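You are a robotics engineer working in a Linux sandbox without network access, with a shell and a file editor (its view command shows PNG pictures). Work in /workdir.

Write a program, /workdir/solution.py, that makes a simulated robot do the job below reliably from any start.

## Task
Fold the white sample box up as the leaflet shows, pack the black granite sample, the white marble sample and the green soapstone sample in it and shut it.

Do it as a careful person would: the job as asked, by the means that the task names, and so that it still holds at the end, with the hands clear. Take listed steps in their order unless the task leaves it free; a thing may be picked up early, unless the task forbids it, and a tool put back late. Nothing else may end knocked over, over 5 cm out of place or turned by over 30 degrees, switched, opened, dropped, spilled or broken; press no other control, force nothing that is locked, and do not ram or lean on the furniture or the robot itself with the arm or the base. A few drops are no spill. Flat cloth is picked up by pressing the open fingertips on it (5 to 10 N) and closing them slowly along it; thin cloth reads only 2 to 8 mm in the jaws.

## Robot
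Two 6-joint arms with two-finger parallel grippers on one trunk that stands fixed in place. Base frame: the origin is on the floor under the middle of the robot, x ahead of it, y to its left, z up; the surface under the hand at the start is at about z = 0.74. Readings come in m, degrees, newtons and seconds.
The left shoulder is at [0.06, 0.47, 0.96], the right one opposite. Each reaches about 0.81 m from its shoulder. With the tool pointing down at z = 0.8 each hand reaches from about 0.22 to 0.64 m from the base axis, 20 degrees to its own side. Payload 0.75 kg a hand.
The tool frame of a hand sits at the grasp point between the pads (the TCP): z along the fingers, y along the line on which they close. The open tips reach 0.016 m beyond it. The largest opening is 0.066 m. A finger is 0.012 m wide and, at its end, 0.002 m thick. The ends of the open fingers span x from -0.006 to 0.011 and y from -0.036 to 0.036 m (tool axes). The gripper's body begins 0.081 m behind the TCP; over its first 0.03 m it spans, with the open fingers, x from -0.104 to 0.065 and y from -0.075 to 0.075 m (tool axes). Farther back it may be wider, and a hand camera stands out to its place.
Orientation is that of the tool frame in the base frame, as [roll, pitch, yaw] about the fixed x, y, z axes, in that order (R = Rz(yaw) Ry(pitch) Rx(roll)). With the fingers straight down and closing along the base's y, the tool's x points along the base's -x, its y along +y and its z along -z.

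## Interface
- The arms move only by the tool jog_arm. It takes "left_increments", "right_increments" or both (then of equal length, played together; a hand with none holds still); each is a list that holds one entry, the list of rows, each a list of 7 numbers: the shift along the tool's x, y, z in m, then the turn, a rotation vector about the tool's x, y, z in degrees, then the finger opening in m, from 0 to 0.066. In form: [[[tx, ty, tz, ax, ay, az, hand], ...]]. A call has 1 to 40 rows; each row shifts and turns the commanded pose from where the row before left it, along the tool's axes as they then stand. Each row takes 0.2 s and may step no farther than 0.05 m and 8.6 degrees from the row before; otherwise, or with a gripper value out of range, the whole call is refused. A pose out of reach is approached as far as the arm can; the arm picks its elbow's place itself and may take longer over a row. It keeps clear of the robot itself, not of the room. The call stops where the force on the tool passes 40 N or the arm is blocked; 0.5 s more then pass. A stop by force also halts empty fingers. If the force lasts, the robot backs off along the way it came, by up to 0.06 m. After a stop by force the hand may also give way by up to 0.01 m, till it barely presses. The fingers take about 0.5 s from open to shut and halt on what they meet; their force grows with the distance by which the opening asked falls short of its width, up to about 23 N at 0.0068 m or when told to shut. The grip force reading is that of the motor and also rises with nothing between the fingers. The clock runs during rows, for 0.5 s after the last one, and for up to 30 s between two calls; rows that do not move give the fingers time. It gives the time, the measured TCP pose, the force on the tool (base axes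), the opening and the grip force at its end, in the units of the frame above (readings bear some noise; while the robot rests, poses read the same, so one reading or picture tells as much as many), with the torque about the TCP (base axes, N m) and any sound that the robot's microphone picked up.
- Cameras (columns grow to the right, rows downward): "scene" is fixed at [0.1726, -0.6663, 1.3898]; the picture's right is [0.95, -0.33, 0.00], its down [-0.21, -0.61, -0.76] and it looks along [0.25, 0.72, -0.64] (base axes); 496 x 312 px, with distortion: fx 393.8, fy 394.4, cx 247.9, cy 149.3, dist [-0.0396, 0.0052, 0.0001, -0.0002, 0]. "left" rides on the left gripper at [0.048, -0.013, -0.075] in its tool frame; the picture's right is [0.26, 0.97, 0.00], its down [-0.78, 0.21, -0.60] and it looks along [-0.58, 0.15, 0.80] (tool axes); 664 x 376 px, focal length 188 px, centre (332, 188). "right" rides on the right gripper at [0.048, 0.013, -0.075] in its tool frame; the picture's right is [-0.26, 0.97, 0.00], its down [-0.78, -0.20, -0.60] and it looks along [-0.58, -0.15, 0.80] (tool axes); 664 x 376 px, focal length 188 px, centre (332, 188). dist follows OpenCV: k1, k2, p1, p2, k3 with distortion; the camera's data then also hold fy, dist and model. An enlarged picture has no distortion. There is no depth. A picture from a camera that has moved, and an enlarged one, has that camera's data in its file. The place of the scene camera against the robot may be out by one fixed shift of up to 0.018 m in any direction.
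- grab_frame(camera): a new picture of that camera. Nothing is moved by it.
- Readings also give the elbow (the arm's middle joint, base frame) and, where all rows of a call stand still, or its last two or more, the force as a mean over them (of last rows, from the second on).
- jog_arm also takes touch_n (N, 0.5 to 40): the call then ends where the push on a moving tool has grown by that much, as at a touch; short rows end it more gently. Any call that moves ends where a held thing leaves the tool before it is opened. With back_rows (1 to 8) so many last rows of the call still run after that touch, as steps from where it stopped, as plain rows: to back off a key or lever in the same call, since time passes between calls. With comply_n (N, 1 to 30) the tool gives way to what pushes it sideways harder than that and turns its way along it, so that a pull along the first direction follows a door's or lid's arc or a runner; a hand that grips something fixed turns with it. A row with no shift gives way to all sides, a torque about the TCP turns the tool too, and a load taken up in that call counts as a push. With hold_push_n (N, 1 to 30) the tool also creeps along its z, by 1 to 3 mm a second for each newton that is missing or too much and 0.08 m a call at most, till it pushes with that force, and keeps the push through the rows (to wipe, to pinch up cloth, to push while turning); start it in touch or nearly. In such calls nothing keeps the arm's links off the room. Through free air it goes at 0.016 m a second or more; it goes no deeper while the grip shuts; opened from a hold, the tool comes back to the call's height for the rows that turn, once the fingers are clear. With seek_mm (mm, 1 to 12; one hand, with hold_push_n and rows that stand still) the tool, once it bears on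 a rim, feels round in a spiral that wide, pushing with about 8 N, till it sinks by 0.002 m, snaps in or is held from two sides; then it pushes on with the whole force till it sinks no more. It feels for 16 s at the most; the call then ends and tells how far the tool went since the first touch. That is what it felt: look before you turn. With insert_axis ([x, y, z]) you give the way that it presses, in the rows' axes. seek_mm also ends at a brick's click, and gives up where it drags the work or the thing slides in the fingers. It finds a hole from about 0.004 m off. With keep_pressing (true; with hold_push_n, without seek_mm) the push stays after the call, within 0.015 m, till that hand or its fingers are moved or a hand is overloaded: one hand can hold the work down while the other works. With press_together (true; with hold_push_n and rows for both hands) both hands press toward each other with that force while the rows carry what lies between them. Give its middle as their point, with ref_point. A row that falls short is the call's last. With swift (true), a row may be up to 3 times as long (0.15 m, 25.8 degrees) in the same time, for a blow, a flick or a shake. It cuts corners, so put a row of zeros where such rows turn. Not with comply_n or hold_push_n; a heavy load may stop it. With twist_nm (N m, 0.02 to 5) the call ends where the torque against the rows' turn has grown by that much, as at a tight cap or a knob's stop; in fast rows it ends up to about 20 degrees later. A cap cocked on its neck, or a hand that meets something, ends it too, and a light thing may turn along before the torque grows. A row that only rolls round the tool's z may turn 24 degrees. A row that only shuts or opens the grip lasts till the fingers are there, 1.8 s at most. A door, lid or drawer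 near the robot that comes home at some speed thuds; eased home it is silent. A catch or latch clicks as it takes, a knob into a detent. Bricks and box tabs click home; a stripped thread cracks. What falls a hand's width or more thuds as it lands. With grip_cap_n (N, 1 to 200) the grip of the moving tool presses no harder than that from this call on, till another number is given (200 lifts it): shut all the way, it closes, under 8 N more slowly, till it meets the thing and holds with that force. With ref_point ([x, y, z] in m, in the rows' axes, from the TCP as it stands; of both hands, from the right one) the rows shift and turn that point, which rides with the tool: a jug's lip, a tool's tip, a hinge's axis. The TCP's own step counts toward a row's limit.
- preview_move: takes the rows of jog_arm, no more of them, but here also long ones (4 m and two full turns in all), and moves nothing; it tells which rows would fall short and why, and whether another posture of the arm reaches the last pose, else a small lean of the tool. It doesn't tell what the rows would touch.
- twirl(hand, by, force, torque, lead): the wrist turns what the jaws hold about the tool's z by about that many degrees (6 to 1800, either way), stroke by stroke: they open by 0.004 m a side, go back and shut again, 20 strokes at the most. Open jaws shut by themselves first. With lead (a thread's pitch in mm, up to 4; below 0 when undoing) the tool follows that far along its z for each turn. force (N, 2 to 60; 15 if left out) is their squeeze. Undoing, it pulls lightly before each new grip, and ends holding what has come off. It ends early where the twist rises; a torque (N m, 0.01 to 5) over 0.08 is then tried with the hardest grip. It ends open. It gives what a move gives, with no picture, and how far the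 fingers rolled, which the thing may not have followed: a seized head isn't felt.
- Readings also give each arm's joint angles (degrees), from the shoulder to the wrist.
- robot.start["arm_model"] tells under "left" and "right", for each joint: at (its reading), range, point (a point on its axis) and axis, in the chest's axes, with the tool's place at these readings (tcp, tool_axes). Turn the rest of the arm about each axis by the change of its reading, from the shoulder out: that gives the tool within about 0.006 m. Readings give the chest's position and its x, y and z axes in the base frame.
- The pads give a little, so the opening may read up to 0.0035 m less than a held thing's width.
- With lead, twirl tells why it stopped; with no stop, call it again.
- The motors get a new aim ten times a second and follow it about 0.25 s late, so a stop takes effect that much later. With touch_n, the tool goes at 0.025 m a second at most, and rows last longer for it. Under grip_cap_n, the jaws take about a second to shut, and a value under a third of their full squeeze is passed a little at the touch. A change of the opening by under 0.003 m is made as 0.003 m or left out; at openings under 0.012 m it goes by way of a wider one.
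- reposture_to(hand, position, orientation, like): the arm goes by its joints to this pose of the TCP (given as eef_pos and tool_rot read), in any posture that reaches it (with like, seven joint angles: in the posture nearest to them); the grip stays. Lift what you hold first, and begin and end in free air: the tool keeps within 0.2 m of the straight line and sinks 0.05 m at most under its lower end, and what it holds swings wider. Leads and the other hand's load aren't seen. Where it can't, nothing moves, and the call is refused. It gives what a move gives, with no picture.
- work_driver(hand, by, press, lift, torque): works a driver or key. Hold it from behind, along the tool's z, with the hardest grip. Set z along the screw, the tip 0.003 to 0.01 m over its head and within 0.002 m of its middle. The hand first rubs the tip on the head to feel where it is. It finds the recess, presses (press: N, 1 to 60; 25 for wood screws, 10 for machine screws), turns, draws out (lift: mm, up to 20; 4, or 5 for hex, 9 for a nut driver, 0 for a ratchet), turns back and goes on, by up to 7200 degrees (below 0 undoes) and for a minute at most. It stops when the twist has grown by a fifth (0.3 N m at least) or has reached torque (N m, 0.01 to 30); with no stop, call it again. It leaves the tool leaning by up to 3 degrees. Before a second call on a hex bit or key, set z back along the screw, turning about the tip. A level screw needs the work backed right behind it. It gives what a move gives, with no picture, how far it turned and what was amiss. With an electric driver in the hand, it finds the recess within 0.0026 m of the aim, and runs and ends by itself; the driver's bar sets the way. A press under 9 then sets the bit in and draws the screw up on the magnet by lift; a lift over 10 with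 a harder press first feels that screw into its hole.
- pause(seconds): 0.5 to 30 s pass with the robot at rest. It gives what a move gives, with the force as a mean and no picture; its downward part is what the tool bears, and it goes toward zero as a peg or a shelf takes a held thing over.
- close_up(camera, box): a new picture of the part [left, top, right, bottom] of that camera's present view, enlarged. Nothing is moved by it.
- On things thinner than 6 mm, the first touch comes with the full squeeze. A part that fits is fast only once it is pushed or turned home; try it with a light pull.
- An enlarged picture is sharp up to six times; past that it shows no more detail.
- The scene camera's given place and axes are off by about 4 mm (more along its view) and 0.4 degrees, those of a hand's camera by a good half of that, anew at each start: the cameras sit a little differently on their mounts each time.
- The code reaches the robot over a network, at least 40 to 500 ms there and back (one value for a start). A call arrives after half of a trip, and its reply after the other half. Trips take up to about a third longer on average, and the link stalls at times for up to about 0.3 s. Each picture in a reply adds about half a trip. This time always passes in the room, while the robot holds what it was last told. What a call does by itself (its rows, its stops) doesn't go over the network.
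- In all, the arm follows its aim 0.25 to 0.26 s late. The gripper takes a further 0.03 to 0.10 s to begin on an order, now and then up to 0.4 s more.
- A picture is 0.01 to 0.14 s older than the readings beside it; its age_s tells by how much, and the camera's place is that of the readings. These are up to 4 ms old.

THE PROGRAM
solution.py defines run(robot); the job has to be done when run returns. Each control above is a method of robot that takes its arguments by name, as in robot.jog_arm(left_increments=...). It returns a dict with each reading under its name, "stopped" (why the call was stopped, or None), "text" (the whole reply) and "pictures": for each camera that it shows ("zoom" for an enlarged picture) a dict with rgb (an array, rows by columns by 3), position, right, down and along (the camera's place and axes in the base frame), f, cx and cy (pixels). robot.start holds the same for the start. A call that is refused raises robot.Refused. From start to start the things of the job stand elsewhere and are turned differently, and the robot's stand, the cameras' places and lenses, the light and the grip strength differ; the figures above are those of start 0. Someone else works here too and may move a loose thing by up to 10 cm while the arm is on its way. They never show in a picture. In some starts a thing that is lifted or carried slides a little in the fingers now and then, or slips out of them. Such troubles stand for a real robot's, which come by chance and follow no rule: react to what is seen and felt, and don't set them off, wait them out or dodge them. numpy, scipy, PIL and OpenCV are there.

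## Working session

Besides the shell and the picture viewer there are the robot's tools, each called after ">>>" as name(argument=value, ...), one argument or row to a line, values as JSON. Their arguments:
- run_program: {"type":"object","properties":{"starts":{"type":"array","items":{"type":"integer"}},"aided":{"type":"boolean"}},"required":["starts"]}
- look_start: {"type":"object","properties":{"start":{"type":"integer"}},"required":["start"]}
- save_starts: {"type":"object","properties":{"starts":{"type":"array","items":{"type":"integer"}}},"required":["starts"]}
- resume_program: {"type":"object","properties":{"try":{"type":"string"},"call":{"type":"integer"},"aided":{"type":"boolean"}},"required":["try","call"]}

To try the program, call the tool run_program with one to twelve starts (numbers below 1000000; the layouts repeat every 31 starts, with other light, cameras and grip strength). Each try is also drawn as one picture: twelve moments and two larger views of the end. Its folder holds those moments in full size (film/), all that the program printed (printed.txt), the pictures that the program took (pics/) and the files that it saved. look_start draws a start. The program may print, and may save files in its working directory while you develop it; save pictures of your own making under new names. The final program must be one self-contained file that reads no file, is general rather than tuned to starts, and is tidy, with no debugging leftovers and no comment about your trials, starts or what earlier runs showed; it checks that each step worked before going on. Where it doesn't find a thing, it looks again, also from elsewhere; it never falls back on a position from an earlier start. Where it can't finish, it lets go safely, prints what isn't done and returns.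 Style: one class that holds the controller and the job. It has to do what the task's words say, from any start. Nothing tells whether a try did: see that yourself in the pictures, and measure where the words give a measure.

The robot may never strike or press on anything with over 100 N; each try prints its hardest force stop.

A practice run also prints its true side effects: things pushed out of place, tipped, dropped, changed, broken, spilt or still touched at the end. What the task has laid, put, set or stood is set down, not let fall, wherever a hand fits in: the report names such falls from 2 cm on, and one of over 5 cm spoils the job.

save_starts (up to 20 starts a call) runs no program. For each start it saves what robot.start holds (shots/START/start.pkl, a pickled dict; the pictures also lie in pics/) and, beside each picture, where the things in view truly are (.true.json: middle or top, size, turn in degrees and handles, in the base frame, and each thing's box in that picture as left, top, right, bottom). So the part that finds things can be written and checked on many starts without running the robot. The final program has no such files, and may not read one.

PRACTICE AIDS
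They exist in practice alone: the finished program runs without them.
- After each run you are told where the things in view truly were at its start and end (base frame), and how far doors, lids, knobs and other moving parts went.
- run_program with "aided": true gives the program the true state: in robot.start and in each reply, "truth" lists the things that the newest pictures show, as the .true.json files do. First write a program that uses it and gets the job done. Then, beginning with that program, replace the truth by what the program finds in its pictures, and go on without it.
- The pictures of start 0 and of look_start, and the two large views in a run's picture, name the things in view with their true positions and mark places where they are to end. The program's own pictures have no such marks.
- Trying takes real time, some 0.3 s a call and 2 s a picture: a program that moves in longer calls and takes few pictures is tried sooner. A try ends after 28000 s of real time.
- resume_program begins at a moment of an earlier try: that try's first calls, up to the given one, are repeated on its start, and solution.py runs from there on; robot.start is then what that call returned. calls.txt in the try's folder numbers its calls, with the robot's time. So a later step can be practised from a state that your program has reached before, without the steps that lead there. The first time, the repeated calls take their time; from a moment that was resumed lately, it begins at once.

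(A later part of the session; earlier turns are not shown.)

```bash
cd /workdir; sed -n 260,480p src/40_fold.py; cat src/30_plan.py
```

```text
                self.let_go()
                self.make_way(hand, stroke["ways"][k], gap)
            elif hold is not None and not (self.holding and np.allclose(hold, self.holding[1])):
                self.let_go()
                self.make_way(holder, raised(hold, 15 * MM), 0.0)
                self.travel(holder, raised(hold, 15 * MM), 0.0)
                self.hold_down(holder, [raised(hold, 2 * MM), hold], (0, 1))
            self.travel(hand, first, gap, "held" not in stroke)
            if hold is not None and self.holding is None:
                continue
            self.doubt_box(2 * MM, 0.6 * DEG)
            view = self.take(hand)
            amiss = self.confirm(view)
            doubtful = amiss is None or {*amiss} & {*stroke["touched"]}
            if doubtful and "held" not in stroke and doubts < 1 + (amiss is None):
                doubts += 1
                self.let_go()
                self.survey(hand, moved=amiss is None)
            elif stone and not self.spot_stone(view, stone, 0.03):
                self.find_stone(stone)
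            else:
                stroke = build()
                if self.rate(hand, dict(stroke, ways=stroke["ways"][k:k + 1]))[0] > least - 3 * MM:
                    return hand, stroke["ways"][k], stroke
        raise Upset("the hands have no room to work on the box")

    # ---------------------------------------------------------------- raising panels

    @staticmethod
    def straddle(flat, points, rolls, leans, flip, offsets):
        """Poses of a hand that closes across a crease, with the lowest corner of one fingertip at these points.

        The hand rolls over the parent panel and leans along the crease (degrees); offsets lead outward from the
        middle of the hand to that fingertip.
        """
        rolls, leans = np.broadcast_arrays(rolls, leans)
        axes = Rotation.from_euler("xy", np.c_[leans, -rolls], degrees=True).as_matrix()
        axes = axes @ np.c_[flip * EY, flip * EX, -EZ]
        corner = TIP + np.outer(4.5 * MM * np.clip(-axes[:, 2, 0] * 8, -1, 1), EX) + np.outer(flip * offsets, EY)
        return flat @ Job.poses_at(np.array(points), axes, corner)

    def pinch_stroke(self, name):
        """One fingertip stands on the parent panel, the other presses on the free edge, and the hand rolls over."""
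        flat, width = self.crease(name, {name: 0.0}), WIDTH[name]
        inside = OPEN - 4.5 * MM - width
        rolls = np.r_[-4.2, -4.2, -2.8, 1, 5, 10, 15, 21, 27, [33] * (name == "inner")]
        lever = inside * np.sin(rolls * DEG)
        gaps = inside * np.cos(rolls * DEG) + np.sqrt(width ** 2 - lever ** 2)
        angles = np.maximum(rolls + np.arcsin(lever / width) / DEG, 0)
        gaps[:3] = OPEN
        ways, cost = [], []
        for along, lean, flip, upright in itertools.product(ALONG[name], range(-40, 41, 8), (1, -1), (0, 0.5)):
            points = np.tile([-inside, along * MM, CARD / 2], (len(rolls), 1))
            points[0, 2] += 0.025
            way = self.straddle(flat, points, rolls, lean * (1 - upright * rolls.clip(0) / rolls[-1]), flip, -gaps / 2)
            ways.append(np.r_[way, [raised(way[-1], 0.03)]])
            cost.append((0.08 * abs(lean) + 0.02 * abs(along - ALONG[name][0]) + 3 * upright) * MM)
        return dict(ways=np.array(ways), cost=np.array(cost), gaps=np.r_[gaps, OPEN], touched=(name,),
                    folds=[{name: angle} for angle in np.r_[angles, angles[-1] / 2]], out=flat[:3, 0],
                    holds=self.holds_for(name))

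    def pinch(self, name):
        """Gives a flat panel its first bend, so that its edge stays off the table."""
        hand, poses, stroke = self.set_up(lambda: self.pinch_stroke(name))
        across, force = EY * np.sign(poses[0, :3, 1] @ stroke["out"]) * OPEN, PINCH_PUSH

        def press(path, step, share, gap=None, ramp=1.0):
            nonlocal force
            self.move(hand, path, step, gap, np.outer(ramp, -force * EZ - PINCH_BIAS * stroke["out"]),
                      at=TIP - (share - 0.5) * across)
            short = np.clip(PINCH_PUSH + 2 - self.force(hand)[2], -4, 10)
            force = min(force + 0.8 * short, 36)
            log("     roll %.1f grip %.1f force %.0f" % (np.arcsin(unit(across) @ self.tool(hand)[2, :3]) / DEG, self.reply[hand + "_grip_force"], force))
            return short

        self.move(hand, raised(poses[1], 6 * MM), 0.01, free=True)
        self.settle(hand, raised(poses[1], 6 * MM), 1.5 * MM)
        held = False
        with contextlib.suppress(Upset):
            if abs(press(poses[[1, 1, 1, 2]], 0.004, 0.65, ramp=[0.3, 0.7, 1, 1])) > 3:
                press(poses[[2, 2]], 0.004, 0.65)
            self.set_gap(hand, OPEN - 14 * MM, grip_cap_n=PINCH_GRIP)
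            for part, step in ((poses[3:5], 0.0007), (poses[5:7], 0.0007), (poses[7:-1], 0.0009)):
                if self.grips(hand):
                    press(part, step, 0.95, self.opening(hand) - 10 * MM)
            held = self.grips(hand)
        reached = self.true_chain(hand, self.goal[hand])[0]
        with contextlib.suppress(Upset):
            self.move(hand, [reached] * 3 + [raised(reached, 3 * MM)], 0.01,
                      [self.opening(hand) - 3 * MM] * 2 + [OPEN] * 2,
                      np.outer([0.5, 0.2, 0, 0], -force * EZ * self.load[hand].any()))
        self.move(hand, raised(reached, 0.03), 0.012, OPEN, grip_cap_n=200)
        bent = dict(top=3, inner=7) if name == "inner" else {name: 14}
        if held and self.holding and self.load[OTHER[hand]].any():
            for panel, angle in bent.items():
                self.expect(panel, angle, 4)
        else:
            self.let_go()
            self.survey(hand, bent)

    def hook_stroke(self, name, schedule, alongs):
        """A stroke in which the inner face of an open finger takes a panel's free edge through a schedule of folds."""
        flat = self.crease(name, dict.fromkeys(NAMES, 0.0))
        out, side = flat[:3, 0], flat[:3, 1]
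        first = np.clip(self.edge_height(name, schedule[0]) - 1 * MM, 3 * MM, HOOK_DEPTH)
        tips, pushes, rises = [], [], []
        for folds in schedule:
            panel = self.crease(name, folds)
            axial, normal = panel[:3, 0], panel[:3, 2]
            rise = (np.arctan2(axial[2], axial @ out) / DEG + 90) % 360 - 90
            down = axial if rise > 90 + HOOK_ROLL else turn(side * -HOOK_ROLL * DEG) @ EZ
            tips.append(carry(panel, (WIDTH[name], 0, -CARD / 2))
                        - np.interp(rise, (45, 80), (first, HOOK_DEPTH)) * down)
            share = np.interp(rise, (45, 65), (1, 0))
            push = np.interp(rise, (45, 65, 120, 165), (5, 3, 3, 15) if name in SIDES else (5, 3, 2, 11))
            inward = np.interp(rise, (140, 172), (0, 7 if name in SIDES else 0))
            pushes.append(normal * push - share * HOOK_PUSH * unit(axial + out) - inward * out)
            rises.append(rise)
        start = tips[0] + 6 * MM * out
        tips = np.array([start + 0.035 * EZ, start + 4 * MM * EZ, start - 2 * MM * out, *tips,
                         tips[-1] + max(0.03, TABLE + 0.075 - tips[-1][2]) * EZ - 8 * MM * normal])
        rises = np.array(rises[:1] * 3 + rises + rises[-1:])
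        gaps = np.interp(rises, (60, 125, 170), (HOOK_GAP, 0.032, 0.02))
        ways, cost = [], []
        for along, lean, flip, late in itertools.product(alongs, range(-45, 46, 9), (1, -1), (0, -15, 15)):
            rolls = HOOK_ROLL + late * np.clip((rises - 90) / 30, 0, 1)
            points = carry(np.linalg.inv(flat), tips) + along * MM * EY
            ways.append(self.straddle(flat, points, rolls, lean, flip, gaps / 2))
            cost.append((0.06 * abs(lean) + 0.02 * abs(along - alongs[0]) + 0.05 * abs(late)) * MM)
        return dict(ways=np.array(ways), cost=np.array(cost), gaps=gaps, pushes=pushes, holds=self.holds_for(name),
                    folds=schedule[:1] * 3 + schedule + [{key: 0.55 * angle for key, angle in schedule[-1].items()}],
                    touched=(name,), out=out)

    def edge_height(self, name, folds=None):
        """How high a panel's free edge stands over the table."""
        return carry(self.crease(name, folds), (WIDTH[name], 0, -CARD / 2))[2] - TABLE

    @staticmethod
    def sweep(first, last, step=15):
        """Angles from first to last, at most a step apart."""
        return np.linspace(first, last, 2 + int(abs(last - first) / step))

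    @staticmethod
    def holds_for(name):
        """Where one hand may hold the card down while the other folds this panel."""
        end = 1 if name[-1] == "R" else -1
        if name == "inner":
            return [(x, y) for x in (0, 40, -40) for y in (-5, 20)]
        if name == "flap":
            return [(x, y) for x in (0, 40, -40, 70, -70) for y in (135, 165, 195)]
        return [(end * x, y) for x in (10, -25) for y in ((-40, 0, 40) if "side" in name else (135, 165, 200))]

    def lift_stroke(self, name):
        """The stroke that folds a panel whose edge is off the table."""
        now = {panel: self.fold(panel) for panel in (name, "front", "top")}
        if name == "inner":
            bent = now["top"] + now["inner"]
            keys = [(angle, bent + (max(bent, 24) - bent) * min(1, (angle - now["front"]) / 20))
                    for angle in np.linspace(now["front"], 96, 8)]
            schedule = [dict(front=angle, top=bent / 2, inner=bent / 2) for angle, bent in keys]
            return self.hook_stroke(name, schedule, (0, 22, -22))
        schedule = [{name: angle} for angle in self.sweep(now[name], OVERBEND[KIND[name]])]
        for folds in schedule if "side" in name else ():
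            folds.update(dict.fromkeys(("front ear" + name[-1], "back ear" + name[-1]),
                                       np.interp(folds[name], (138, 160), (0, -78))))
        return self.hook_stroke(name, schedule, ALONG[name])

    def hook(self, name):
        """Folds a panel by its raised edge, well past the angle at which it is to rest."""
        hand, poses, stroke = self.set_up(lambda: self.lift_stroke(name))
        at = TIP + EY * np.sign(poses[0, :3, 1] @ stroke["out"]) * HOOK_GAP / 2
        rest = {"side": {name: 83, "front ear" + name[-1]: -30, "back ear" + name[-1]: -30},
                "inner": dict(front=45), "wing": {name: 93}, "flap": {name: 57}}[KIND[name]]
        with self.stroke_by(hand, rest):
            self.move(hand, poses[1], 0.01, free=True)
            self.move(hand, poses[[2, 3, 3]], 0.004, push=np.outer([0, 0.5, 1], -HOOK_PUSH * stroke["out"]), at=at)
            self.sweep_through(hand, poses[4:-1], stroke["pushes"][1:], 0.005, stroke["gaps"][4:-1], at)
            self.move(hand, [poses[-2]] * (1 if name == "inner" else 15), push=0.8 * stroke["pushes"][-1], at=at)
            self.move(hand, poses[-1], 0.012)

    # ---------------------------------------------------------------- the front wall

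    def clamp_stroke(self, name, hand=None):
        """The open fingers come down astride a wall; a given hand keeps toward the lid, out of the other's way."""
        flat, lean_out = self.crease(name, {name: 0.0}), 25 * np.cos(self.fold(name) * DEG)
        points = (np.array([(lean_out, 0, 65), (lean_out, 0, 35), (0, 0, 7)]) - 3.3 * EX * (name == "front")) * MM
        rolls = (-1,) if hand else (0, 5)
        styles = np.array(list(itertools.product((0, 20, -20, 40, -40), range(-45, 46, 9), (1, -1), rolls)))
        ways = np.array([self.straddle(flat, points + along * MM * EY, np.full(3, roll), lean, flip, np.zeros(3))
                         for along, lean, flip, roll in styles])
        local = np.linalg.inv(self.box()) @ ways[:, -1]
        cost = (8 * np.abs(local[:, 1, 2] + 0.45) * (name != "front") + np.abs(styles) @ (0.04, 0.03, 0, 0.4)) * MM
        keep = (hand is None) | (local[:, 1, 2] < -0.25) & (local[:, 1, 3] > -5 * MM)
        return dict(ways=ways[keep], cost=cost[keep], gaps=[0.036 if self.packed else 0.06] * 3, folds=[{}] * 3,
                    hands=[hand] if hand else HANDS, touched=(name, "top", "inner") if name == "front" else (name,))

    def clamp(self, name, hand=None):
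        """Squeezes a side upright and holds the box down by it."""
        hand, poses, _ = self.set_up(lambda: self.clamp_stroke(name, hand))
        self.move(hand, poses[1:], 0.012, free=True)
        self.move(hand, [poses[-1]] * 6, gap=np.linspace(0.05, 0, 6))
        self.hold_down(hand, [raised(poses[-1], -4 * MM)] * 2, (0.5, 1))

    def tuck_stroke(self, hand):
        """One open finger rolls the inner wall over and down, while the other comes down outside the front wall.

        It pushes close to the wall top at first, so that the crease below that gives first. Then it reaches farther in
        and draws the wall outward on its way down, which keeps the ears from being caught underneath.
        If the inner wall has been bent over before, the other finger leads and pushes the front wall upright.
        Each key: the three folds, where the finger is along the inner wall, its push, and its pull outward.
        """
        flat, (front, top, inner) = self.crease("front", dict(front=0.0)), map(self.fold, ("front", "top", "inner"))
        sprung = top + inner > 50
        keys = [(front, top, inner, 20, 2, 0),
                (90, top, inner, 18, 6, 0),
                (91, max(top, 38), max(inner, 22), 18, 12, 0),
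                (91, 60, 28, 30, 4, -4) if sprung else (91, 64, 22, 24, 8, 0),
                (90, 64, 22, 36, 3, 0),
                (89, 72, 30, 34, 4, 4),
                (89, 80, 36, 34, 7, 3),
                (89, 96, 52, 38, 6, 0)]
    # ---------------------------------------------------------------- room for the hands

    @staticmethod
    def hand_corners(gap):
        """Points on the outline of a hand, in its tool frame."""
        blocks = [corner for block in HAND_BLOCKS for corner in itertools.product(
            *(np.linspace(low, high, 2 + (high - low) // 60) for low, high in zip(*block)))]
        fingers = [(4.5 + sx * width, sy * (gap / 2 / MM + y), 16 - back) for back, width, thick in FINGER
                   for sx in (1, -1) for sy in (1, -1) for y in (0, thick)]
        return np.array(blocks + fingers) * MM

    @staticmethod
    def hand_distance(points, gap, spare=0.0):
        """How far points given in the tool frame lie outside the hand; the last stretch of the fingers is spared."""
        x, y, z = (points[..., k] / np.float32(MM) for k in range(3))
        back, aside = 16 - z, np.abs(y) - gap / 2 / MM
        distance = np.maximum.reduce([spare / MM - back, back - 92, -aside, aside - 25,
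                                      (aside - 2 - 0.42 * back) * 0.92,
                                      np.abs(x - 4.5) - 30, (np.abs(x - 4.5) - 5 - 0.36 * back) * 0.94])
        for low, high in HAND_BLOCKS:
            np.minimum(distance, np.maximum.reduce([low[0] - x, x - high[0], low[1] - y, y - high[1],
                                                    low[2] - z, z - high[2]]), out=distance)
        return distance * MM

    def arm_points(self, hand, pose=None, gap=None):
        """Points on a hand and its forearm, as it stands or in a pose."""
        q = self.joints[hand] if pose is None else self.readings_for(hand, pose)[0]
        pose, points, _ = self.true_chain(hand, q)
        corners = self.hand_corners(self.gap[hand] if gap is None else gap)
        ring = np.vstack([np.eye(3), -np.eye(3)]) * 0.03
        forearm = [points[3] + share * (points[2] - points[3]) + ring for share in (0, 0.15, 0.3, 0.5, 0.75)]
        return np.vstack([carry(pose, corners)] + forearm)

    def card_points(self, folds=None, without=()):
        """Points on the stones and on the panels that stand off the table."""
        poses = self.panel_poses(folds)
        points = np.vstack([carry(poses[name], self.skin[name]) for name in NAMES if name not in without]
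                           + [carry(pose, self.skin["stone"]) for name, pose in self.stones.items()
                              if name not in without])
        return points[points[:, 2] > TABLE + 6 * MM]

    @staticmethod
    def model_skin():
        """For each panel, points in its middle plane: close together on its outline, sparse inside."""
        skin = {"stone": np.mgrid[-1:1:8j, -1:1:6j, 1:1:1j].reshape(3, -1).T * STONE / 2}
        for name, (_, _, _, outline, _) in PANELS.items():
            corners = np.array(outline)
            rim = [np.linspace(a, b, int(np.linalg.norm(b - a) / 8) + 1, endpoint=False)
                   for a, b in zip(corners, np.roll(corners, -1, 0))]
            low, high = corners.min(0), corners.max(0)
            grid = np.mgrid[low[0] + 11:high[0] - 5:15, low[1] + 11:high[1] - 5:15].reshape(2, -1).T
            flat = np.vstack(rim + [grid[Job.outside_by(name, grid * MM) < 0]])
            skin[name] = np.c_[flat * MM, np.full(len(flat), CARD / 2)]
        return skin

    def leaflet_distance(self, points):
        """How far points keep from the leaflet and from the space behind it."""
        if self.leaflet is None:
            return np.ones(points.shape[:-1])
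        local = carry(np.linalg.inv(self.leaflet), points)
        return np.maximum.reduce([local[..., 2], np.abs(local[..., 0]) - 0.21, local[..., 1] - 0.3])

    def table_room(self, poses):
        """How far the body of a hand in these poses keeps from the table."""
        return (poses[..., 2, :3] @ self.hull.T).min(-1) + poses[..., 2, 3] - TABLE - 8 * MM

    def open_room(self, poses):
        """How far a hand in these poses keeps from the table, the walls, the robot's body and the leaflet."""
        corners = self.hull @ np.swapaxes(poses[..., :3, :3], -1, -2) + poses[..., None, :3, 3]
        body = np.maximum(corners[..., 0] - BODY_FRONT, corners[..., 2] - BODY_TOP)
        room = np.minimum.reduce([body, TABLE_END - np.abs(corners[..., 1]), self.leaflet_distance(corners) - 12 * MM])
        return np.minimum(room.min(-1), self.table_room(poses))

    def narrow(self, room, poses, gap, points, margin, spare=0.0):
        """Lowers the room of each pose to the hand's distance from some points, less a margin."""
        alive = np.flatnonzero(room > -10 * MM)
        if len(points) and len(alive):
            low, high = poses[alive, :3, 3].min(0) - 0.24, poses[alive, :3, 3].max(0) + 0.24
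            points = points[((points > low) & (points < high)).all(1)].astype("f4")
            for part in np.array_split(alive, 1 + len(alive) * len(points) // 200000):
                local = (points - poses[part, None, :3, 3].astype("f4")) @ poses[part, :3, :3].astype("f4")
                room[part] = np.minimum(room[part], self.hand_distance(local, gap, spare).min(1, initial=1) - margin)

    def room(self, hand, poses, gap, near=(), far=(), spare=0.0, reach=True):
        """The clearance of a hand in each of many poses, less the margin that each kind of obstacle calls for.

        near are points of things that the hand works among, far are points of things to stay well clear of.
        """
        room = self.open_room(poses)
        if reach:
            room = np.minimum(room, 0.2 * (self.readings_for(hand, poses)[1] - 2 * DEG))
        self.narrow(room, poses, gap, near, 2.5 * MM, spare)
        self.narrow(room, poses, gap, far, 15 * MM)
        return room

    @staticmethod
    def attitudes(most=60, pitch=10, rolls=12):
        """Tool orientations that lean up to so many degrees from straight down."""
        leans = [(a, b, 0) for a in range(-most, most + 1, pitch) for b in range(-most, most + 1, pitch)
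                 if np.hypot(a, b) <= most + 1]
        spins = Rotation.from_rotvec(np.outer(np.arange(rolls) * 2 * np.pi / rolls, EZ)).as_matrix()
        axes = Rotation.from_rotvec(np.array(leans) * DEG).as_matrix()[:, None] @ spins @ np.diag([-1.0, 1, -1])
        return axes.reshape(-1, 3, 3)

    @staticmethod
    def poses_at(point, axes, local=TIP):
        """Tool poses with these axes that have the tool's point local at a point of the room."""
        origin = point - (axes @ local[..., None])[..., 0]
        poses = np.zeros(origin.shape[:-1] + (4, 4))
        poses[..., :3, :3], poses[..., :3, 3], poses[..., 3, 3] = axes, origin, 1
        return poses

    def spot(self, x, y, z):
        """A point of the box's frame, given in mm, in the room."""
        return carry(self.box(), np.array([x, y, z]) * MM)

    def others(self, hand):
        """Points on the other arm."""
        return self.arm_points(OTHER[hand])

    def joint_path(self, hand, start, end, pace):
        """Joint readings, one per row, straight in the joints; the last rows are short."""
        shift = np.linalg.norm(self.chain(hand, start)[0][:3, 3] - self.chain(hand, end)[0][:3, 3])
        count = int(np.ceil(max(shift / pace, np.abs(end - start).max() / (7 * DEG), 1e-3)))
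        return [start + (end - start) * share / count for share in np.r_[1:count, count - 0.4, count - 0.1, count]]

    def route(self, hand, pose, gaps):
        """The joint readings by which a hand goes to a pose: straight out from among things, across, and straight in.

        gaps are its openings on the way out and on the way in. Also returns the poses on the way across.
        """
        near, far = self.card_points(), self.others(hand)

        def clearance(poses, widths):
            room = np.min([self.room(hand, poses, width, near, far, reach=False) for width in widths], 0)
            return np.minimum(room, poses[:, 2, 3] + poses[:, 2, :3] @ TIP - TABLE - CARD)

        def outlets(start, width):
            found = []
            for size, up in [(0, 1)] + list(itertools.product((0.03, 0.06, 0.1, 0.16), (1, 0.5, 0))):
                away = size * unit(up * EZ - (1 - up) * start[:3, 2])
                leg = np.array([frame(origin=share * away) @ start
                                for share in np.linspace(0, 1, 2 + int(size / 0.012))])
                q, slack = self.readings_for(hand, leg)
                if slack.min() > 0 and np.abs(np.diff(q, axis=0)).max() < 40 * DEG or size == 0:
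                    room = clearance(leg, [width])
                    pinched = max(0, min(room[0], 4 * MM) - room.min() - 1 * MM)
                    found.append((size + 0.01 * (1 - up) + 30 * pinched, q[-1]))
            return found

        def crossing(length, *stops):
            path = [q for a, b in zip(stops, stops[1:]) for q in self.joint_path(hand, a, b, 0.02)]
            poses = np.array([self.true_chain(hand, q)[0] for q in [stops[0]] + path])
            room = clearance(poses, set(gaps)).min()
            return Route(length + 15 * max(0, 0.02 - room), length, room, stops, poses)

        best, ends = None, itertools.product(outlets(self.tool(hand), gaps[0]), outlets(pose, gaps[1]))
        for (out, first), (back, second) in sorted(ends, key=lambda pair: pair[0][0] + pair[1][0]):
            if best is None or out + back < best.cost:
                best = min(filter(None, (best, crossing(out + back, first, second))), key=lambda route: route.cost)
        if best.room < 0:
            (first, second), worst = best.stops, best.poses[clearance(best.poses, set(gaps)).argmin()]
            shifts = [size * unit(way) for size in (0.05, 0.1)
                      for way in itertools.product((-1, 0, 1), (-1, 0, 1), (0, 1))]
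            vias, slack = self.readings_for(hand, np.array([frame(origin=shift) @ worst for shift in shifts]))
            best = min([best] + [crossing(best.length + 0.05, first, via, second) for via in vias[slack > 0]],
                       key=lambda route: route.cost)
        return [self.goal[hand], *best.stops, self.readings_for(hand, pose)[0]], best.poses

    def travel(self, hand, pose, gap=None, insist=True):
        """Takes the hand to a pose through free air. insist lets it send the other hand away if that bars the way."""
        if self.readings_for(hand, pose)[1] < 0:
            raise Upset(f"the {hand} hand cannot reach where it is needed")
        gaps = self.gap[hand], self.gap[hand] if gap is None else gap
        stops, across = self.route(hand, pose, gaps)
        room = np.ones(len(across))
        self.narrow(room, across, max(gaps), self.others(hand), 6 * MM)
        if insist and room.min() < 0 and not self.holds_stone(OTHER[hand]):
            log("   barred", room.min())
            self.park(OTHER[hand])
            stops, _ = self.route(hand, pose, gaps)
        before, points = self.joints[hand], []
        for leg, (a, b) in enumerate(zip(stops, stops[1:])):
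            if np.abs(b - (before if leg == 0 else a)).max() > 1e-4 or leg == 1:
                path = self.joint_path(hand, a, b, 0.04 if 0 < leg < len(stops) - 2 else 0.02)
                points += [(q, np.zeros(6), gaps[leg > 0]) for q in path]
        try:
            self.play({hand: self.rows_for(hand, points)})
        except Upset:
            passed = np.argmin([np.abs(point[0] - self.joints[hand]).sum() for point in points])
            self.play({hand: self.rows_for(hand, points[max(passed - 3, 0):passed + 1][::-1])})
            raise
        self.learn_friction(hand, before)
```

```bash
cd /workdir; cat tools/sum.sh; bash tools/sum.sh 61_63 540 600 | cut -c1-230
```

```text
#!/bin/bash
# sum.sh RUN_START [from] [to]: tasks, stops, failed looks and fixes
r=$1; d=/workdir/runs/$(printf %03d ${r%_*})_start${r#*_}
awk -v a=${2:-0} -v b=${3:-99999} '$1+0>0{n=$1+0; t=$2} n>=a&&n<=b{ if($1=="=="){printf "%s %s %s\n",n,t,$0} else if($1=="seen"){split($2,p,"/"); if(p[1]<0.72*p[2]||$0~/: -?([89]|[0-9][0-9]+)[,}]/)print} else if($1=="station"){ s=$0; gsub(/[][]/," ",s); split(s,q," "); if(q[2]!=q[5])print} else if($0~/!!|FIX|END|stone err/)print}' $d/log.txt | sed -E "s/^([0-9]+) t[0-9]+ [a-zA-Z_<>]+:[0-9]+ /\1 /; s/ \(the readings.*//; s/stopped in row [0-9]+ \(([a-z]+) hand\): the/\1/; s/on the tool passed its limit //; s/  */ /g; s/'//g" | cut -c1-170 | awk '/ == /{sub(/ == (fold )?the /," "); printf "%s%s;", (p?" ":""), $0; p=1; next} {if(p)print ""; p=0; print} END{if(p)print ""}'
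553 t1547 == shut the lid 0;
559 travel R tip -7,270,30 miss -7,-6,16 F 0,1,-1 g0.0 front=90.5 lid=-3.1 flap=62.1 box 382,51,174 !! right force at 40 N
 seen 117/171 v84 [-0.8 0.4 0.3] {top: -7, inner: 7, back: 3, lid: 6}
 seen 144/156 v84 [-0.5 0.2 0.5] {top: -7, inner: 7, lid: 6, flap: 46, wingL: 21}
568 t1581 == shut the lid 1;
 seen 0/1 v85 [-0.5 0.2 0.5] {top: -7, inner: 7, lid: 9, flap: 79, wingL: 21}
 seen 0/0 v86 [-0.5 0.2 0.5] {top: -7, inner: 7, back: 82, lid: 70}
 seen 99/106 v87 [ 1.2 -1.2 0.3] {top: -7, inner: 7, lid: 7, flap: 59, wingL: 21}
599 t1656 == lift the lid 1;
 station [383.2 49.8 174.3] [380. 100. 173.] -8.10 0.72
```

```bash
cd /workdir; d=runs/061_start63; awk '$1+0>0{n=$1+0} n>=552&&n<=600' $d/log.txt | cut -c1-260 | head -90; cat src/10_arm.py
```

```text
552 t1547 look_over:1169 travel R tip 23,146,176 miss 1,3,-2 F -7,-7,-1 g65.8 flap=44.2 
553 t1547 survey:1234 look_over right 
   found [381.1  53.3 173.6] {'back': 12, 'lid': 3, 'flap': 39}
   seen 120/122 v83 [0.  1.3 0.5] {'top': -7, 'inner': 7, 'lid': 4}
   amiss []
   folds {'front': 89, 'top': 82, 'inner': 97, 'back': 13, 'lid': 2, 'flap': 43, 'sideR': 89, 'front earR': 90, 'back earR': 93, 'wingR': 100, 'sideL': 90, 'front earL': 90, 'back earL': 93, 'wingL': 100}
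== shut the lid 0
554 t1549 work:2225 go 
MARK 554
  choose right 278 room 7.2
555 t1553 set_up:1584 let_go L tip 38,-73,103 miss 1,-4,-5 F 0,-0,-6 g0.0 
556 t1558 set_up:1586 travel L tip 41,-67,63 miss 1,1,0 F -2,2,4 g0.0 
557 t1559 set_up:1587 hold_down L tip 40,-70,48 miss 0,-2,0 F 2,-1,28 g0.0 
558 t1560 set_up:1587 hold_down L tip 40,-70,48 miss 0,-2,0 F 2,-3,26 g0.0 
559 t1569 set_up:1588 travel R tip -7,270,30 miss -7,-6,16 F 0,1,-1 g0.0 front=90.5 lid=-3.1 flap=62.1 box 382,51,174 !! stopped in row 34 (right hand): the force on the tool passed its limit at 40 N (the readings are from after the stop); the commanded pose i
560 t1571 set_up:1588 travel R tip -0,266,79 miss 0,-6,3 F -5,-1,-6 g0.0 lid=-2.3 flap=44.7 
UPSET a move was stopped
561 t1572 recover:2262 free_hands L tip 40,-70,48 miss -0,-2,0 F 6,-5,21 g0.0 front=89.4 
562 t1573 free_hands:2248 set_gap R tip 0,266,79 miss 1,-6,3 F -5,-2,-5 g0.0 
563 t1574 recover:2262 free_hands R tip 3,262,103 miss 2,-4,3 F 1,1,-7 g0.0 
564 t1576 free_hands:2248 set_gap L tip 40,-70,48 miss -0,-2,0 F 6,-4,22 g0.0 
565 t1578 recover:2262 free_hands L tip 44,-73,94 miss 4,-3,-6 F 0,0,-6 g0.0 
566 t1579 free_hands:2248 set_gap R tip 2,261,103 miss 2,-5,3 F 1,0,-6 g0.0 
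567 t1581 look_over:1169 travel L tip 46,18,156 miss 1,-5,-7 F 9,-7,0 g65.8 back=8.7 
568 t1581 survey:1234 look_over left 
   found [382.   53.3 175.2] {}
   seen 117/171 v84 [-0.8  0.4  0.3] {'top': -7, 'inner': 7, 'back': 3, 'lid': 6}
   amiss ['flap', 'wingL']
   found [382.   53.3 175.5] {'flap': 93, 'wingL': 122}
   seen 144/156 v84 [-0.5  0.2  0.5] {'top': -7, 'inner': 7, 'lid': 6, 'flap': 46, 'wingL': 21}
   amiss []
   folds {'front': 89, 'top': 82, 'inner': 97, 'back': 11, 'lid': 3, 'flap': 91, 'sideR': 89, 'front earR': 90, 'back earR': 94, 'wingR': 100, 'sideL': 89, 'front earL': 90, 'back earL': 94, 'wingL': 122}
== shut the lid 1
569 t1584 work:2225 go 
MARK 569
  choose right 291 room 10.0
570 t1588 set_up:1586 travel L tip -43,-68,65 miss -3,-0,2 F -2,2,4 g0.0 
571 t1589 set_up:1587 hold_down L tip -39,-70,48 miss 1,-2,-0 F 1,-1,25 g0.0 front=90.3 
572 t1592 set_up:1588 travel R tip 1,282,12 miss 1,6,-2 F 8,15,10 g0.0 lid=-5.8 flap=12.0 
573 t1592 shut:2153 set_up right 
   seen 0/1 v85 [-0.5  0.2  0.5] {'top': -7, 'inner': 7, 'lid': 9, 'flap': 79, 'wingL': 21}
574 t1595 shut:2157 swing_lid R tip 6,234,16 miss 6,-7,3 F 5,4,3 g0.0 back=5.8 lid=-3.3 flap=26.7 
575 t1603 shut:2157 swing_lid R tip 8,29,90 miss 8,-2,-4 F 4,6,3 g0.0 back=8.1 
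576 t1605 shut:2157 swing_lid L tip -40,-118,66 miss -0,-0,-2 F -9,5,-4 g0.0 front=89.3 
577 t1606 swing_lid:2185 go R tip 5,25,84 miss 5,-1,-3 F 4,7,3 g0.0 
578 t1608 swing_lid:2185 go R tip 4,19,81 miss 4,-2,-2 F 6,8,3 g0.0 
579 t1609 swing_lid:2185 go R tip 5,15,72 miss 5,-1,-4 F 5,7,4 g0.0 
  choose left 44 room 3.5
580 t1615 set_up:1588 travel L tip 21,-43,122 miss -0,-3,-3 F 5,-6,2 g45.5 
581 t1615 swing_lid:2187 set_up left 
   seen 0/0 v86 [-0.5  0.2  0.5] {'top': -7, 'inner': 7, 'back': 82, 'lid': 70}
582 t1618 swing_lid:2188 go L tip 20,-52,98 miss -1,-0,1 F -2,2,4 g45.5 
583 t1619 swing_lid:2189 go L tip 20,-54,90 miss -1,0,1 F -0,2,4 g45.5 
584 t1623 shut:2157 swing_lid R tip 26,73,24 miss 4,-2,-1 F 5,7,3 g0.0 
585 t1624 swing_lid:2197 go L tip 25,-45,81 miss 4,1,-4 F 4,-8,1 g45.5 
586 t1626 swing_lid:2197 go L tip 28,-33,82 miss 6,4,-4 F 3,-8,2 g45.5 
587 t1627 swing_lid:2197 go L tip 28,-27,77 miss 6,3,-4 F 4,-7,3 g45.5 
588 t1629 swing_lid:2197 go L tip 25,-28,73 miss 3,4,-2 F -4,7,-2 g45.5 
589 t1630 swing_lid:2197 go L tip 23,-34,61 miss 1,1,-3 F 0,4,2 g45.5 
590 t1632 swing_lid:2200 go L tip 24,-48,57 miss 2,-5,-8 F 4,-7,2 g56.5 
591 t1634 swing_lid:2200 go L tip 24,-50,67 miss 2,-5,-7 F 5,-8,3 g56.5 
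592 t1636 shut:2157 swing_lid L tip 25,-42,50 miss 3,-7,-10 F 4,-8,3 g29.6 
593 t1637 shut:2157 swing_lid L tip 23,-39,42 miss 1,-4,-9 F -4,9,-5 g29.6 
594 t1640 shut:2157 swing_lid R tip 28,110,82 miss 7,-5,-3 F -5,-6,-6 g0.0 
595 t1642 shut:2157 swing_lid L tip 22,-39,65 miss 0,-3,-6 F -0,-1,-6 g29.6 
596 t1645 shut:2157 swing_lid L tip 22,-39,145 miss 0,-4,-6 F 1,-1,-6 g29.6 
597 t1650 park:1554 travel R tip 19,383,217 miss 0,-1,3 F -6,-4,-0 g0.0 
598 t1656 look_over:1169 travel L tip -118,-126,194 miss 3,-0,-3 F 10,-3,-1 g65.5 
599 t1656 survey:1234 look_over left 
   found [383.5  49.2 174.5] {'back': 4, 'lid': 6, 'flap': 86}
   seen 99/106 v87 [ 1.2 -1.2  0.3] {'top': -7, 'inner': 7, 'lid': 7, 'flap': 59, 'wingL': 21}
   amiss []
   folds {'front': 90, 'top': 82, 'inner': 97, 'back': 6, 'lid': 5, 'flap': 86, 'sideR': 90, 'front earR': 90, 'back earR': 94, 'wingR': 102, 'sideL': 89, 'front earL': 90, 'back earL': 94, 'wingL': 122}
== lift the lid 1
600 t1660 work:2225 go 
MARK 600
  choose left 156 room -9.7
   worth here 0.90, best 1.00
  station [383.2  49.8 174.3] [380. 100. 173.] -8.10 0.72
  choose left 24 room 2.3
    # ---------------------------------------------------------------- the arms

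    def chain(self, hand, q):
        """The tool's pose at these joint angles, with a point on each joint's axis and the axis."""
        s = MIRROR[hand]
        waist = turn(EZ * s * q[0])
        fore = waist @ turn(EY * (q[1] + q[2] - np.pi / 2))
        rolled = fore @ turn(EX * s * q[3])
        last = rolled @ turn(EY * q[4]) @ turn(EX * s * q[5])
        shoulder = self.shoulder[hand]
        elbow = shoulder + UPPER_ARM * (waist @ turn(EY * (q[1] + UPPER_ARM_BEND)))[:, 2]
        wrist = elbow + FOREARM * fore[:, 0]
        pose = frame(np.c_[-last[:, 2], last[:, 1], last[:, 0]], wrist + WRIST_TO_TCP * last[:, 0])
        return (pose, np.array([shoulder, shoulder, elbow, wrist, wrist, wrist]),
                np.array([s * EZ, waist[:, 1], waist[:, 1], s * fore[:, 0], rolled[:, 1], s * last[:, 0]]))

    def solve(self, hand, poses):
        """The joint angles of one or many tool poses, and by how much they keep inside the joints' ranges."""
        s = MIRROR[hand]
        wrist = poses[..., :3, 3] - WRIST_TO_TCP * poses[..., :3, 2] - self.shoulder[hand]
        azimuth = np.arctan2(wrist[..., 1], wrist[..., 0])
        out, up = np.hypot(wrist[..., 0], wrist[..., 1]), wrist[..., 2]
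        span = np.hypot(out, up)
        rise = np.arctan2(up, out)
        at_shoulder = np.arccos(np.clip((span ** 2 + UPPER_ARM ** 2 - FOREARM ** 2) / (2 * span * UPPER_ARM), -1, 1))
        at_wrist = np.arccos(np.clip((span ** 2 + FOREARM ** 2 - UPPER_ARM ** 2) / (2 * span * FOREARM), -1, 1))
        lean, dip = np.pi / 2 - rise - at_shoulder - UPPER_ARM_BEND, at_wrist - rise
        ca, sa, cd, sd = np.cos(azimuth), np.sin(azimuth), np.cos(dip), np.sin(dip)
        fore = np.stack([np.stack([ca * cd, sa * cd, -sd], -1), np.stack([-sa, ca, 0 * ca], -1),
                         np.stack([ca * sd, sa * sd, cd], -1)], -2)
        m = fore @ poses[..., :3, :3]
        q = np.stack([s * azimuth, lean, dip - lean + np.pi / 2, s * np.arctan2(m[..., 1, 2], -m[..., 2, 2]),
                      np.arccos(np.clip(m[..., 0, 2], -1, 1)), s * np.arctan2(m[..., 0, 1], -m[..., 0, 0])], -1)
        room = np.minimum(q - self.limits[:, 0], self.limits[:, 1] - q).min(-1)
        return q, np.minimum(room, np.minimum(at_shoulder + at_wrist - 12 * DEG, q[..., 4] - 12 * DEG))

    @staticmethod
    def read_pose(reply, hand):
        return frame(Rotation.from_euler("xyz", reply[hand + "_tool_rot"], degrees=True).as_matrix(),
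                     reply[hand + "_eef_pos"])

    def note(self, reply):
        """Takes over the readings of a reply and counts the clicks that it tells of."""
        self.reply = reply
        self.clicks += reply.get("text", "").partition("heard:")[2].partition("\n")[0].count("click")
        for hand in HANDS:
            self.joints[hand] = self.solve(hand, self.read_pose(reply, hand))[0]

    def true_chain(self, hand, q=None):
        """As chain, for the joint readings q, corrected by what the pictures have shown."""
        own = self.state[ARM_AT[hand]:]
        pose, points, axes = self.chain(hand, (self.joints[hand] if q is None else q) + own[:6])
        pose[:3, 3] += own[12:15]
        return pose, points + own[12:15], axes

    def tool(self, hand):
        """The true pose of a hand's tool, as far as it is known."""
        return self.true_chain(hand)[0]

    def readings_for(self, hand, poses):
        """The joint readings at which the tool truly has these poses, and the room left in the joints."""
        own = self.state[ARM_AT[hand]:]
        shifted = np.array(poses)
        shifted[..., :3, 3] -= own[12:15]
        q, room = self.solve(hand, shifted)
        return q - own[:6], room

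    def tip_height(self, hand):
        return carry(self.tool(hand), TIP)[2] - TABLE

    def force(self, hand):
        return np.array(self.reply[hand + "_wrist_force"])

    def opening(self, hand):
        return self.reply[hand + "_finger_gap"]

    def grips(self, hand):
        return self.opening(hand) > 0.5 * MM and self.reply[hand + "_grip_force"] > 3

    def waypoints(self, hand, poses, step, push=None, gap=None, at=TIP):
        """Joint goals, joint loads and openings, one per row, along true poses; the last rows are short.

        push (a force) and gap are given once, or once for each pose.
        """
        pushes = np.broadcast_to(np.zeros(3) if push is None else push, (len(poses), 3))
        gaps = np.broadcast_to(self.gap[hand] if gap is None else gap, len(poses))
        here, path, along = self.true_chain(hand, self.goal[hand])[0], [], []
        for k, pose in enumerate(poses):
            swing = np.linalg.norm(turn_vector(here[:3, :3].T @ pose[:3, :3]))
            length = max(np.linalg.norm(pose[:3, 3] - here[:3, 3]), swing * min(0.22, step / (2.5 * DEG)))
            count = int(np.ceil(max(length / step, swing / (6.5 * DEG), 1e-3)))
            shares = list(np.arange(1, count + 1) / count)
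            if k == len(poses) - 1 and length / count > 6 * MM:
                shares[-1:] = [1 - 0.4 / count, 1 - 0.1 / count, 1]
            path += [between(here, pose, share) for share in shares]
            along += [k - 1 + share for share in shares]
            here = pose
        q, room = self.readings_for(hand, np.array(path))
        q = np.unwrap(np.vstack([self.goal[hand], q]), axis=0)
        within = q.clip(*self.limits.T)
        if max(-room.min(), np.abs(q - within).max()) > 8 * DEG or np.abs(np.diff(q, axis=0)).max() > 60 * DEG:
            raise Upset(f"the {hand} hand cannot reach along its way")
        keys, points = np.arange(len(poses)), []
        for angles, place in zip(within[1:], along):
            pose, centres, axes = self.chain(hand, angles)
            force = [np.interp(place, keys, column) for column in pushes.T]
            points.append((angles, np.cross(axes, carry(pose, at) - centres) @ force / STIFFNESS,
                           np.interp(place, keys, gaps), np.array(force)))
        return points

    def rows_for(self, hand, points):
        """Rows that lead each joint by its friction band and load, so that it arrives at its goal."""
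        rows, last = [], np.where(self.load[hand] == 0, self.joints[hand], self.goal[hand])
        for q, load, gap, *_ in points:
            moved = np.abs(q - last) > 0.04 * DEG
            self.heading[hand] = np.where(moved, np.sign(q - last), self.heading[hand])
            last = np.where(moved, q, last)
            lead = self.band[hand][:, 0] + self.heading[hand] * self.band[hand][:, 1]
            wanted = np.clip(q + lead + load, self.limits[:, 0] + DEG, self.limits[:, 1] - DEG)
            pose, before = self.chain(hand, wanted)[0], self.command[hand]
            count = int(np.ceil(max(np.linalg.norm(pose[:3, 3] - before[:3, 3]) / 0.048, 1e-3,
                                    np.linalg.norm(turn_vector(before[:3, :3].T @ pose[:3, :3])) / (8.4 * DEG))))
            for k in range(count):
                after = between(before, pose, (k + 1) / count)
                step = np.linalg.inv(self.command[hand]) @ after
                rows.append([*map(float, step[:3, 3]), *map(float, turn_vector(step[:3, :3]) / DEG), float(gap)])
                self.command[hand] = after
            self.goal[hand], self.load[hand], self.gap[hand] = q, load, gap
        return rows

    def play(self, rows, **options):
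        """Sends rows for one or both hands. If they are cut short, the commands start afresh from the readings."""
        length = max(len(r) for r in rows.values())
        rows = {h: r + [[0.0] * 6 + r[-1][6:]] * (length - len(r)) for h, r in rows.items()}
        for first in range(0, length, 40):
            reply = self.robot.jog_arm(**{h + "_increments": [r[first:first + 40]] for h, r in rows.items()},
                                       **options)
            self.note(reply)
            if reply["stopped"] or "out of reach" in reply["text"]:
                for hand in HANDS if reply["stopped"] else rows:
                    self.command[hand], self.goal[hand] = self.read_pose(reply, hand), self.joints[hand].copy()
                    self.load[hand] = np.zeros(6)
                raise (Slip if "left the tool" in reply["text"] else Upset)("a move was stopped")

    def learn_friction(self, hand, before):
        """After a move through free air: how far each moving joint came to rest behind its command."""
        trail = self.solve(hand, self.command[hand])[0] - self.joints[hand]
        travel = self.joints[hand] - before
        for j in range(6):
            cov = self.band_cov[hand][j]
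            cov[0, 0] += (0.004 * np.linalg.norm(travel[1:5])) ** 2 + (0.03 * DEG) ** 2
            if travel[j] * self.heading[hand][j] > 0.15 * DEG:
                row = np.array([1.0, self.heading[hand][j]])
                gain = cov @ row / (row @ cov @ row + (0.15 * DEG) ** 2)
                self.band[hand][j] += gain * np.clip(trail[j] - row @ self.band[hand][j], -DEG, DEG)
                self.band[hand][j, 1] = max(self.band[hand][j, 1], 0.0)
                cov -= np.outer(gain, row @ cov)

    def move(self, hand, poses, step=0.03, gap=None, push=None, free=False, at=TIP, **options):
        """Takes the tool along true poses. push is a force for the tips to exert; free says that nothing is touched."""
        self.move_both({hand: poses}, step, {hand: gap}, {hand: push}, free, at, **options)

    def move_both(self, paths, step=0.03, gaps=None, pushes=None, free=False, at=TIP, **options):
        """As move, for one or both hands, with the arguments given by hand."""
        before = dict(self.joints)
        points = {h: self.waypoints(h, np.reshape(p, (-1, 4, 4)), step, (pushes or {}).get(h), (gaps or {}).get(h), at)
                  for h, p in paths.items()}
        rows = {hand: self.rows_for(hand, points[hand]) for hand in paths}
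        self.play(rows, **options)
        for hand in paths if free else ():
            self.learn_friction(hand, before[hand])

    def sweep_through(self, hand, poses, pushes, step, gaps=None, at=TIP):
        """Takes the tool along a stroke, and lets the soft arm catch up every few poses."""
        for k in range(0, len(poses), 3):
            self.move(hand, poses[k:k + 3], step, None if gaps is None else gaps[k:k + 3], pushes[k:k + 3], at=at)

    def miss(self, hand, pose):
        """From where the tips would be in this pose to where they are."""
        return carry(self.tool(hand), TIP) - carry(pose, TIP)

    def settle(self, hand, pose, within=1 * MM):
        """Brings the tips exactly to a pose in free air."""
        for _ in range(3):
            if np.linalg.norm(self.miss(hand, pose)) < within:
                break
            self.move(hand, pose, 0.006, free=True)

    def set_gap(self, hand, gap, **options):
        """Moves the fingers alone."""
        self.gap[hand] = gap
        self.play({hand: [[0.0] * 6 + [float(gap)]]}, **options)
```

```bash
cd /workdir; for d in runs/056_* runs/057_* runs/061_*; do echo -n "$d: "; awk '/== lift the lid/{f=1} f&&/ lift_lid /{if(match($0,/back=[-0-9.]+/))b=substr($0,RSTART,RLENGTH)} f&&/folds \{/&&!g{g=1; match($0,/.back.: [-0-9]+, .lid.: [-0-9]+, .flap.: [-0-9]+/); e=substr($0,RSTART,RLENGTH)} /== shut the lid 0/{s=1} s&&/ travel R| travel L/&&!t&&/set_up:[0-9]+ travel/{n++; if(n==2||$0!~/,-6[0-9],6[0-9]/){t=$5" "$6" "$7" "$8" "$9}} s&&/seen/&&k<2{k++; z=z" "$2} END{print b, e, "|", t, "|", z}' $d/log.txt; done; sed -n '/def observe/,/^$/p' src/20_see.py; sed -n '/def adjust/,/def finger_points/p' src/20_see.py | head -80
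```

```text
runs/056_start11:   | R tip -5,271,29 miss -5,-3,6 |  34/42 27/27
runs/056_start12:   |  | 
runs/056_start13:   | R tip 2,275,20 miss 2,1,2 |  0/6 43/46
runs/056_start16:   | R tip 1,270,19 miss 1,-4,0 |  4/12 26/28
runs/056_start17:   |  | 
runs/056_start18: back=61.4  | R tip 1,270,21 miss 1,-5,4 |  5/9 42/42
runs/056_start5:   | R tip -0,274,20 miss -0,0,0 |  2/22 100/106
runs/056_start6:   | R tip -3,268,15 miss -3,-8,4 |  4/12 38/39
runs/057_start12:   | R tip -5,275,18 miss -5,-0,3 |  3/13 23/23
runs/057_start17:   | R tip -4,275,17 miss -4,-1,2 |  6/16 46/48
runs/057_start19: back=61.5  | L tip 39,-70,63 miss -1,-2,-0 |  5/13 30/30
runs/057_start21:   |  | 
runs/057_start22:   | R tip -3,272,31 miss -3,-2,4 |  0/8 46/48
runs/057_start23: back=62.3  | R tip -4,271,26 miss -4,-4,4 |  3/10 36/36
runs/057_start25: back=18.6  | R tip 0,273,32 miss 0,0,3 |  38/42 39/39
runs/057_start27:   | R tip -2,270,23 miss -2,-4,2 |  4/15 41/51
runs/057_start28: back=61.3  | R tip 2,275,12 miss 2,-1,-3 |  2/11 39/39
runs/057_start30:   |  | 
runs/061_start62:   | R tip -3,272,22 miss -3,-3,1 |  0/6 39/42
runs/061_start63: back=15.3 'back': 13, 'lid': 2, 'flap': 43 | R tip -7,270,30 miss -7,-6,16 |  117/171 144/156
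runs/061_start64: back=61.5  | R tip -40,-71,62 miss -0,-3,-1 |  0/11 134/135
runs/061_start65: back=63.4  | L tip 4,273,24 miss 4,-1,3 |  5/9 35/47
runs/061_start66: back=62.4  | R tip -5,274,24 miss -5,-1,4 |  5/16 37/37
runs/061_start71:   | R tip 0,272,18 miss 0,-3,3 |  1/15 124/128
runs/061_start77:   |  | 
runs/061_start86: back=62.5  | R tip 5,272,25 miss 5,-2,0 |  8/20 45/46
runs/061_start88: back=62.3  | R tip 0,271,17 miss 0,-5,1 |  2/9 51/51
runs/061_start91:   | R tip 1,275,22 miss 1,1,2 |  6/14 36/38
    def observe(self, view, guess=None, widest=12):
        """Corrects the arm, the box and its folds by one picture. Returns which edge points show and which fit."""
        hand = view["hand"]
        for k in range(6):
            self.doubt(SHAKE_AT + k, 0.4 * MM if k < 3 else 0.12 * DEG, 0.0)
        travel = np.linalg.norm((view["joints"] - self.seen_at[hand]) * (1, 1, 1, 1, 1, 0.3))
        joints = np.arange(6) + ARM_AT[hand]
        self.cov[joints, joints] += (0.1 * DEG) ** 2 * min(travel, 1.5)
        self.seen_at[hand] = view["joints"]
        others = self.cover(view, self.stone_solids(), 2)
        view["masked"] = (view["dark"] | view["robot"] | others).astype("u1")
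        limits = [limit for limit in (40, 28, 18, 12, 8, 5, 3, 3) if limit <= widest]
        shows, fitting = self.adjust(view, self.box_points, self.measure_card, limits, guess)
        shows &= sample(view["masked"], self.box_points(view, visible_only=False)[0][None])[0] == 0
        return shows, fitting
    def adjust(self, view, model, measure, limits, guess=None):
        """Fits the estimate to the edges of a picture, from coarse to fine. Returns which show and which fit."""
        prior, cov = self.state.copy(), self.cov
        self.state = prior if guess is None else guess
        fitting = shows = None
        gain = np.zeros_like(cov)
        for limit in limits:
            pixels, normal, jacobian, shows = model(view)
            reach = np.clip(2.5 + 3 * np.sqrt(np.sum(jacobian @ cov * jacobian, 1)), 0, limit)
            fitting = np.zeros(len(shows), bool)
            if not shows.any():
                break
            used = np.flatnonzero(shows)
            offset, clear = measure(view, used, pixels[used], normal[used], reach[used])
            used, offset = used[clear], offset[clear]
            jacobian, scale = jacobian[used], np.maximum(reach[used] / 4, 0.7)
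            target = offset + jacobian @ (self.state - prior)
            error = offset / 2
            for _ in range(5):
                weight = 1 / (1 + (error / scale) ** 2) / np.maximum(scale, 1.0) ** 2
                information = jacobian.T @ (jacobian * weight[:, None])
                gain = np.linalg.solve(np.eye(STATE_SIZE) + cov @ information, cov)
                change = gain @ (jacobian.T @ (weight * target))
                error = target - jacobian @ change
            self.state = prior + change
            fitting[used] = np.abs(error) < 1.2
        if fitting.any():
            self.cov = (gain + gain.T) / 2
        return shows, fitting

    def measure_card(self, view, used, pixels, normal, reach):
        """Finds edges of the card: near by their brightness, far off and in the shade by their colour."""
        masked = view["masked"]
        near, sharp = self.strongest_step(view["blue"], masked, pixels, normal, np.minimum(reach, 8), 1.0, 0.035)
        far, clear = self.strongest_step(-view["warmth"], masked, pixels, normal, reach, 4.0, 0.16)
        sharp &= reach <= 8
        return np.where(sharp, near, far), sharp | clear & (self.edges[3][used] | (reach <= 8))

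    def measure_fingers(self, view, _, pixels, normal, reach):
        return self.strongest_step(-view["grey"], None, pixels, normal, reach, 1.0, 0.08)

    def observe(self, view, guess=None, widest=12):
        """Corrects the arm, the box and its folds by one picture. Returns which edge points show and which fit."""
        hand = view["hand"]
        for k in range(6):
            self.doubt(SHAKE_AT + k, 0.4 * MM if k < 3 else 0.12 * DEG, 0.0)
        travel = np.linalg.norm((view["joints"] - self.seen_at[hand]) * (1, 1, 1, 1, 1, 0.3))
        joints = np.arange(6) + ARM_AT[hand]
        self.cov[joints, joints] += (0.1 * DEG) ** 2 * min(travel, 1.5)
        self.seen_at[hand] = view["joints"]
        others = self.cover(view, self.stone_solids(), 2)
        view["masked"] = (view["dark"] | view["robot"] | others).astype("u1")
        limits = [limit for limit in (40, 28, 18, 12, 8, 5, 3, 3) if limit <= widest]
        shows, fitting = self.adjust(view, self.box_points, self.measure_card, limits, guess)
        shows &= sample(view["masked"], self.box_points(view, visible_only=False)[0][None])[0] == 0
        return shows, fitting
```

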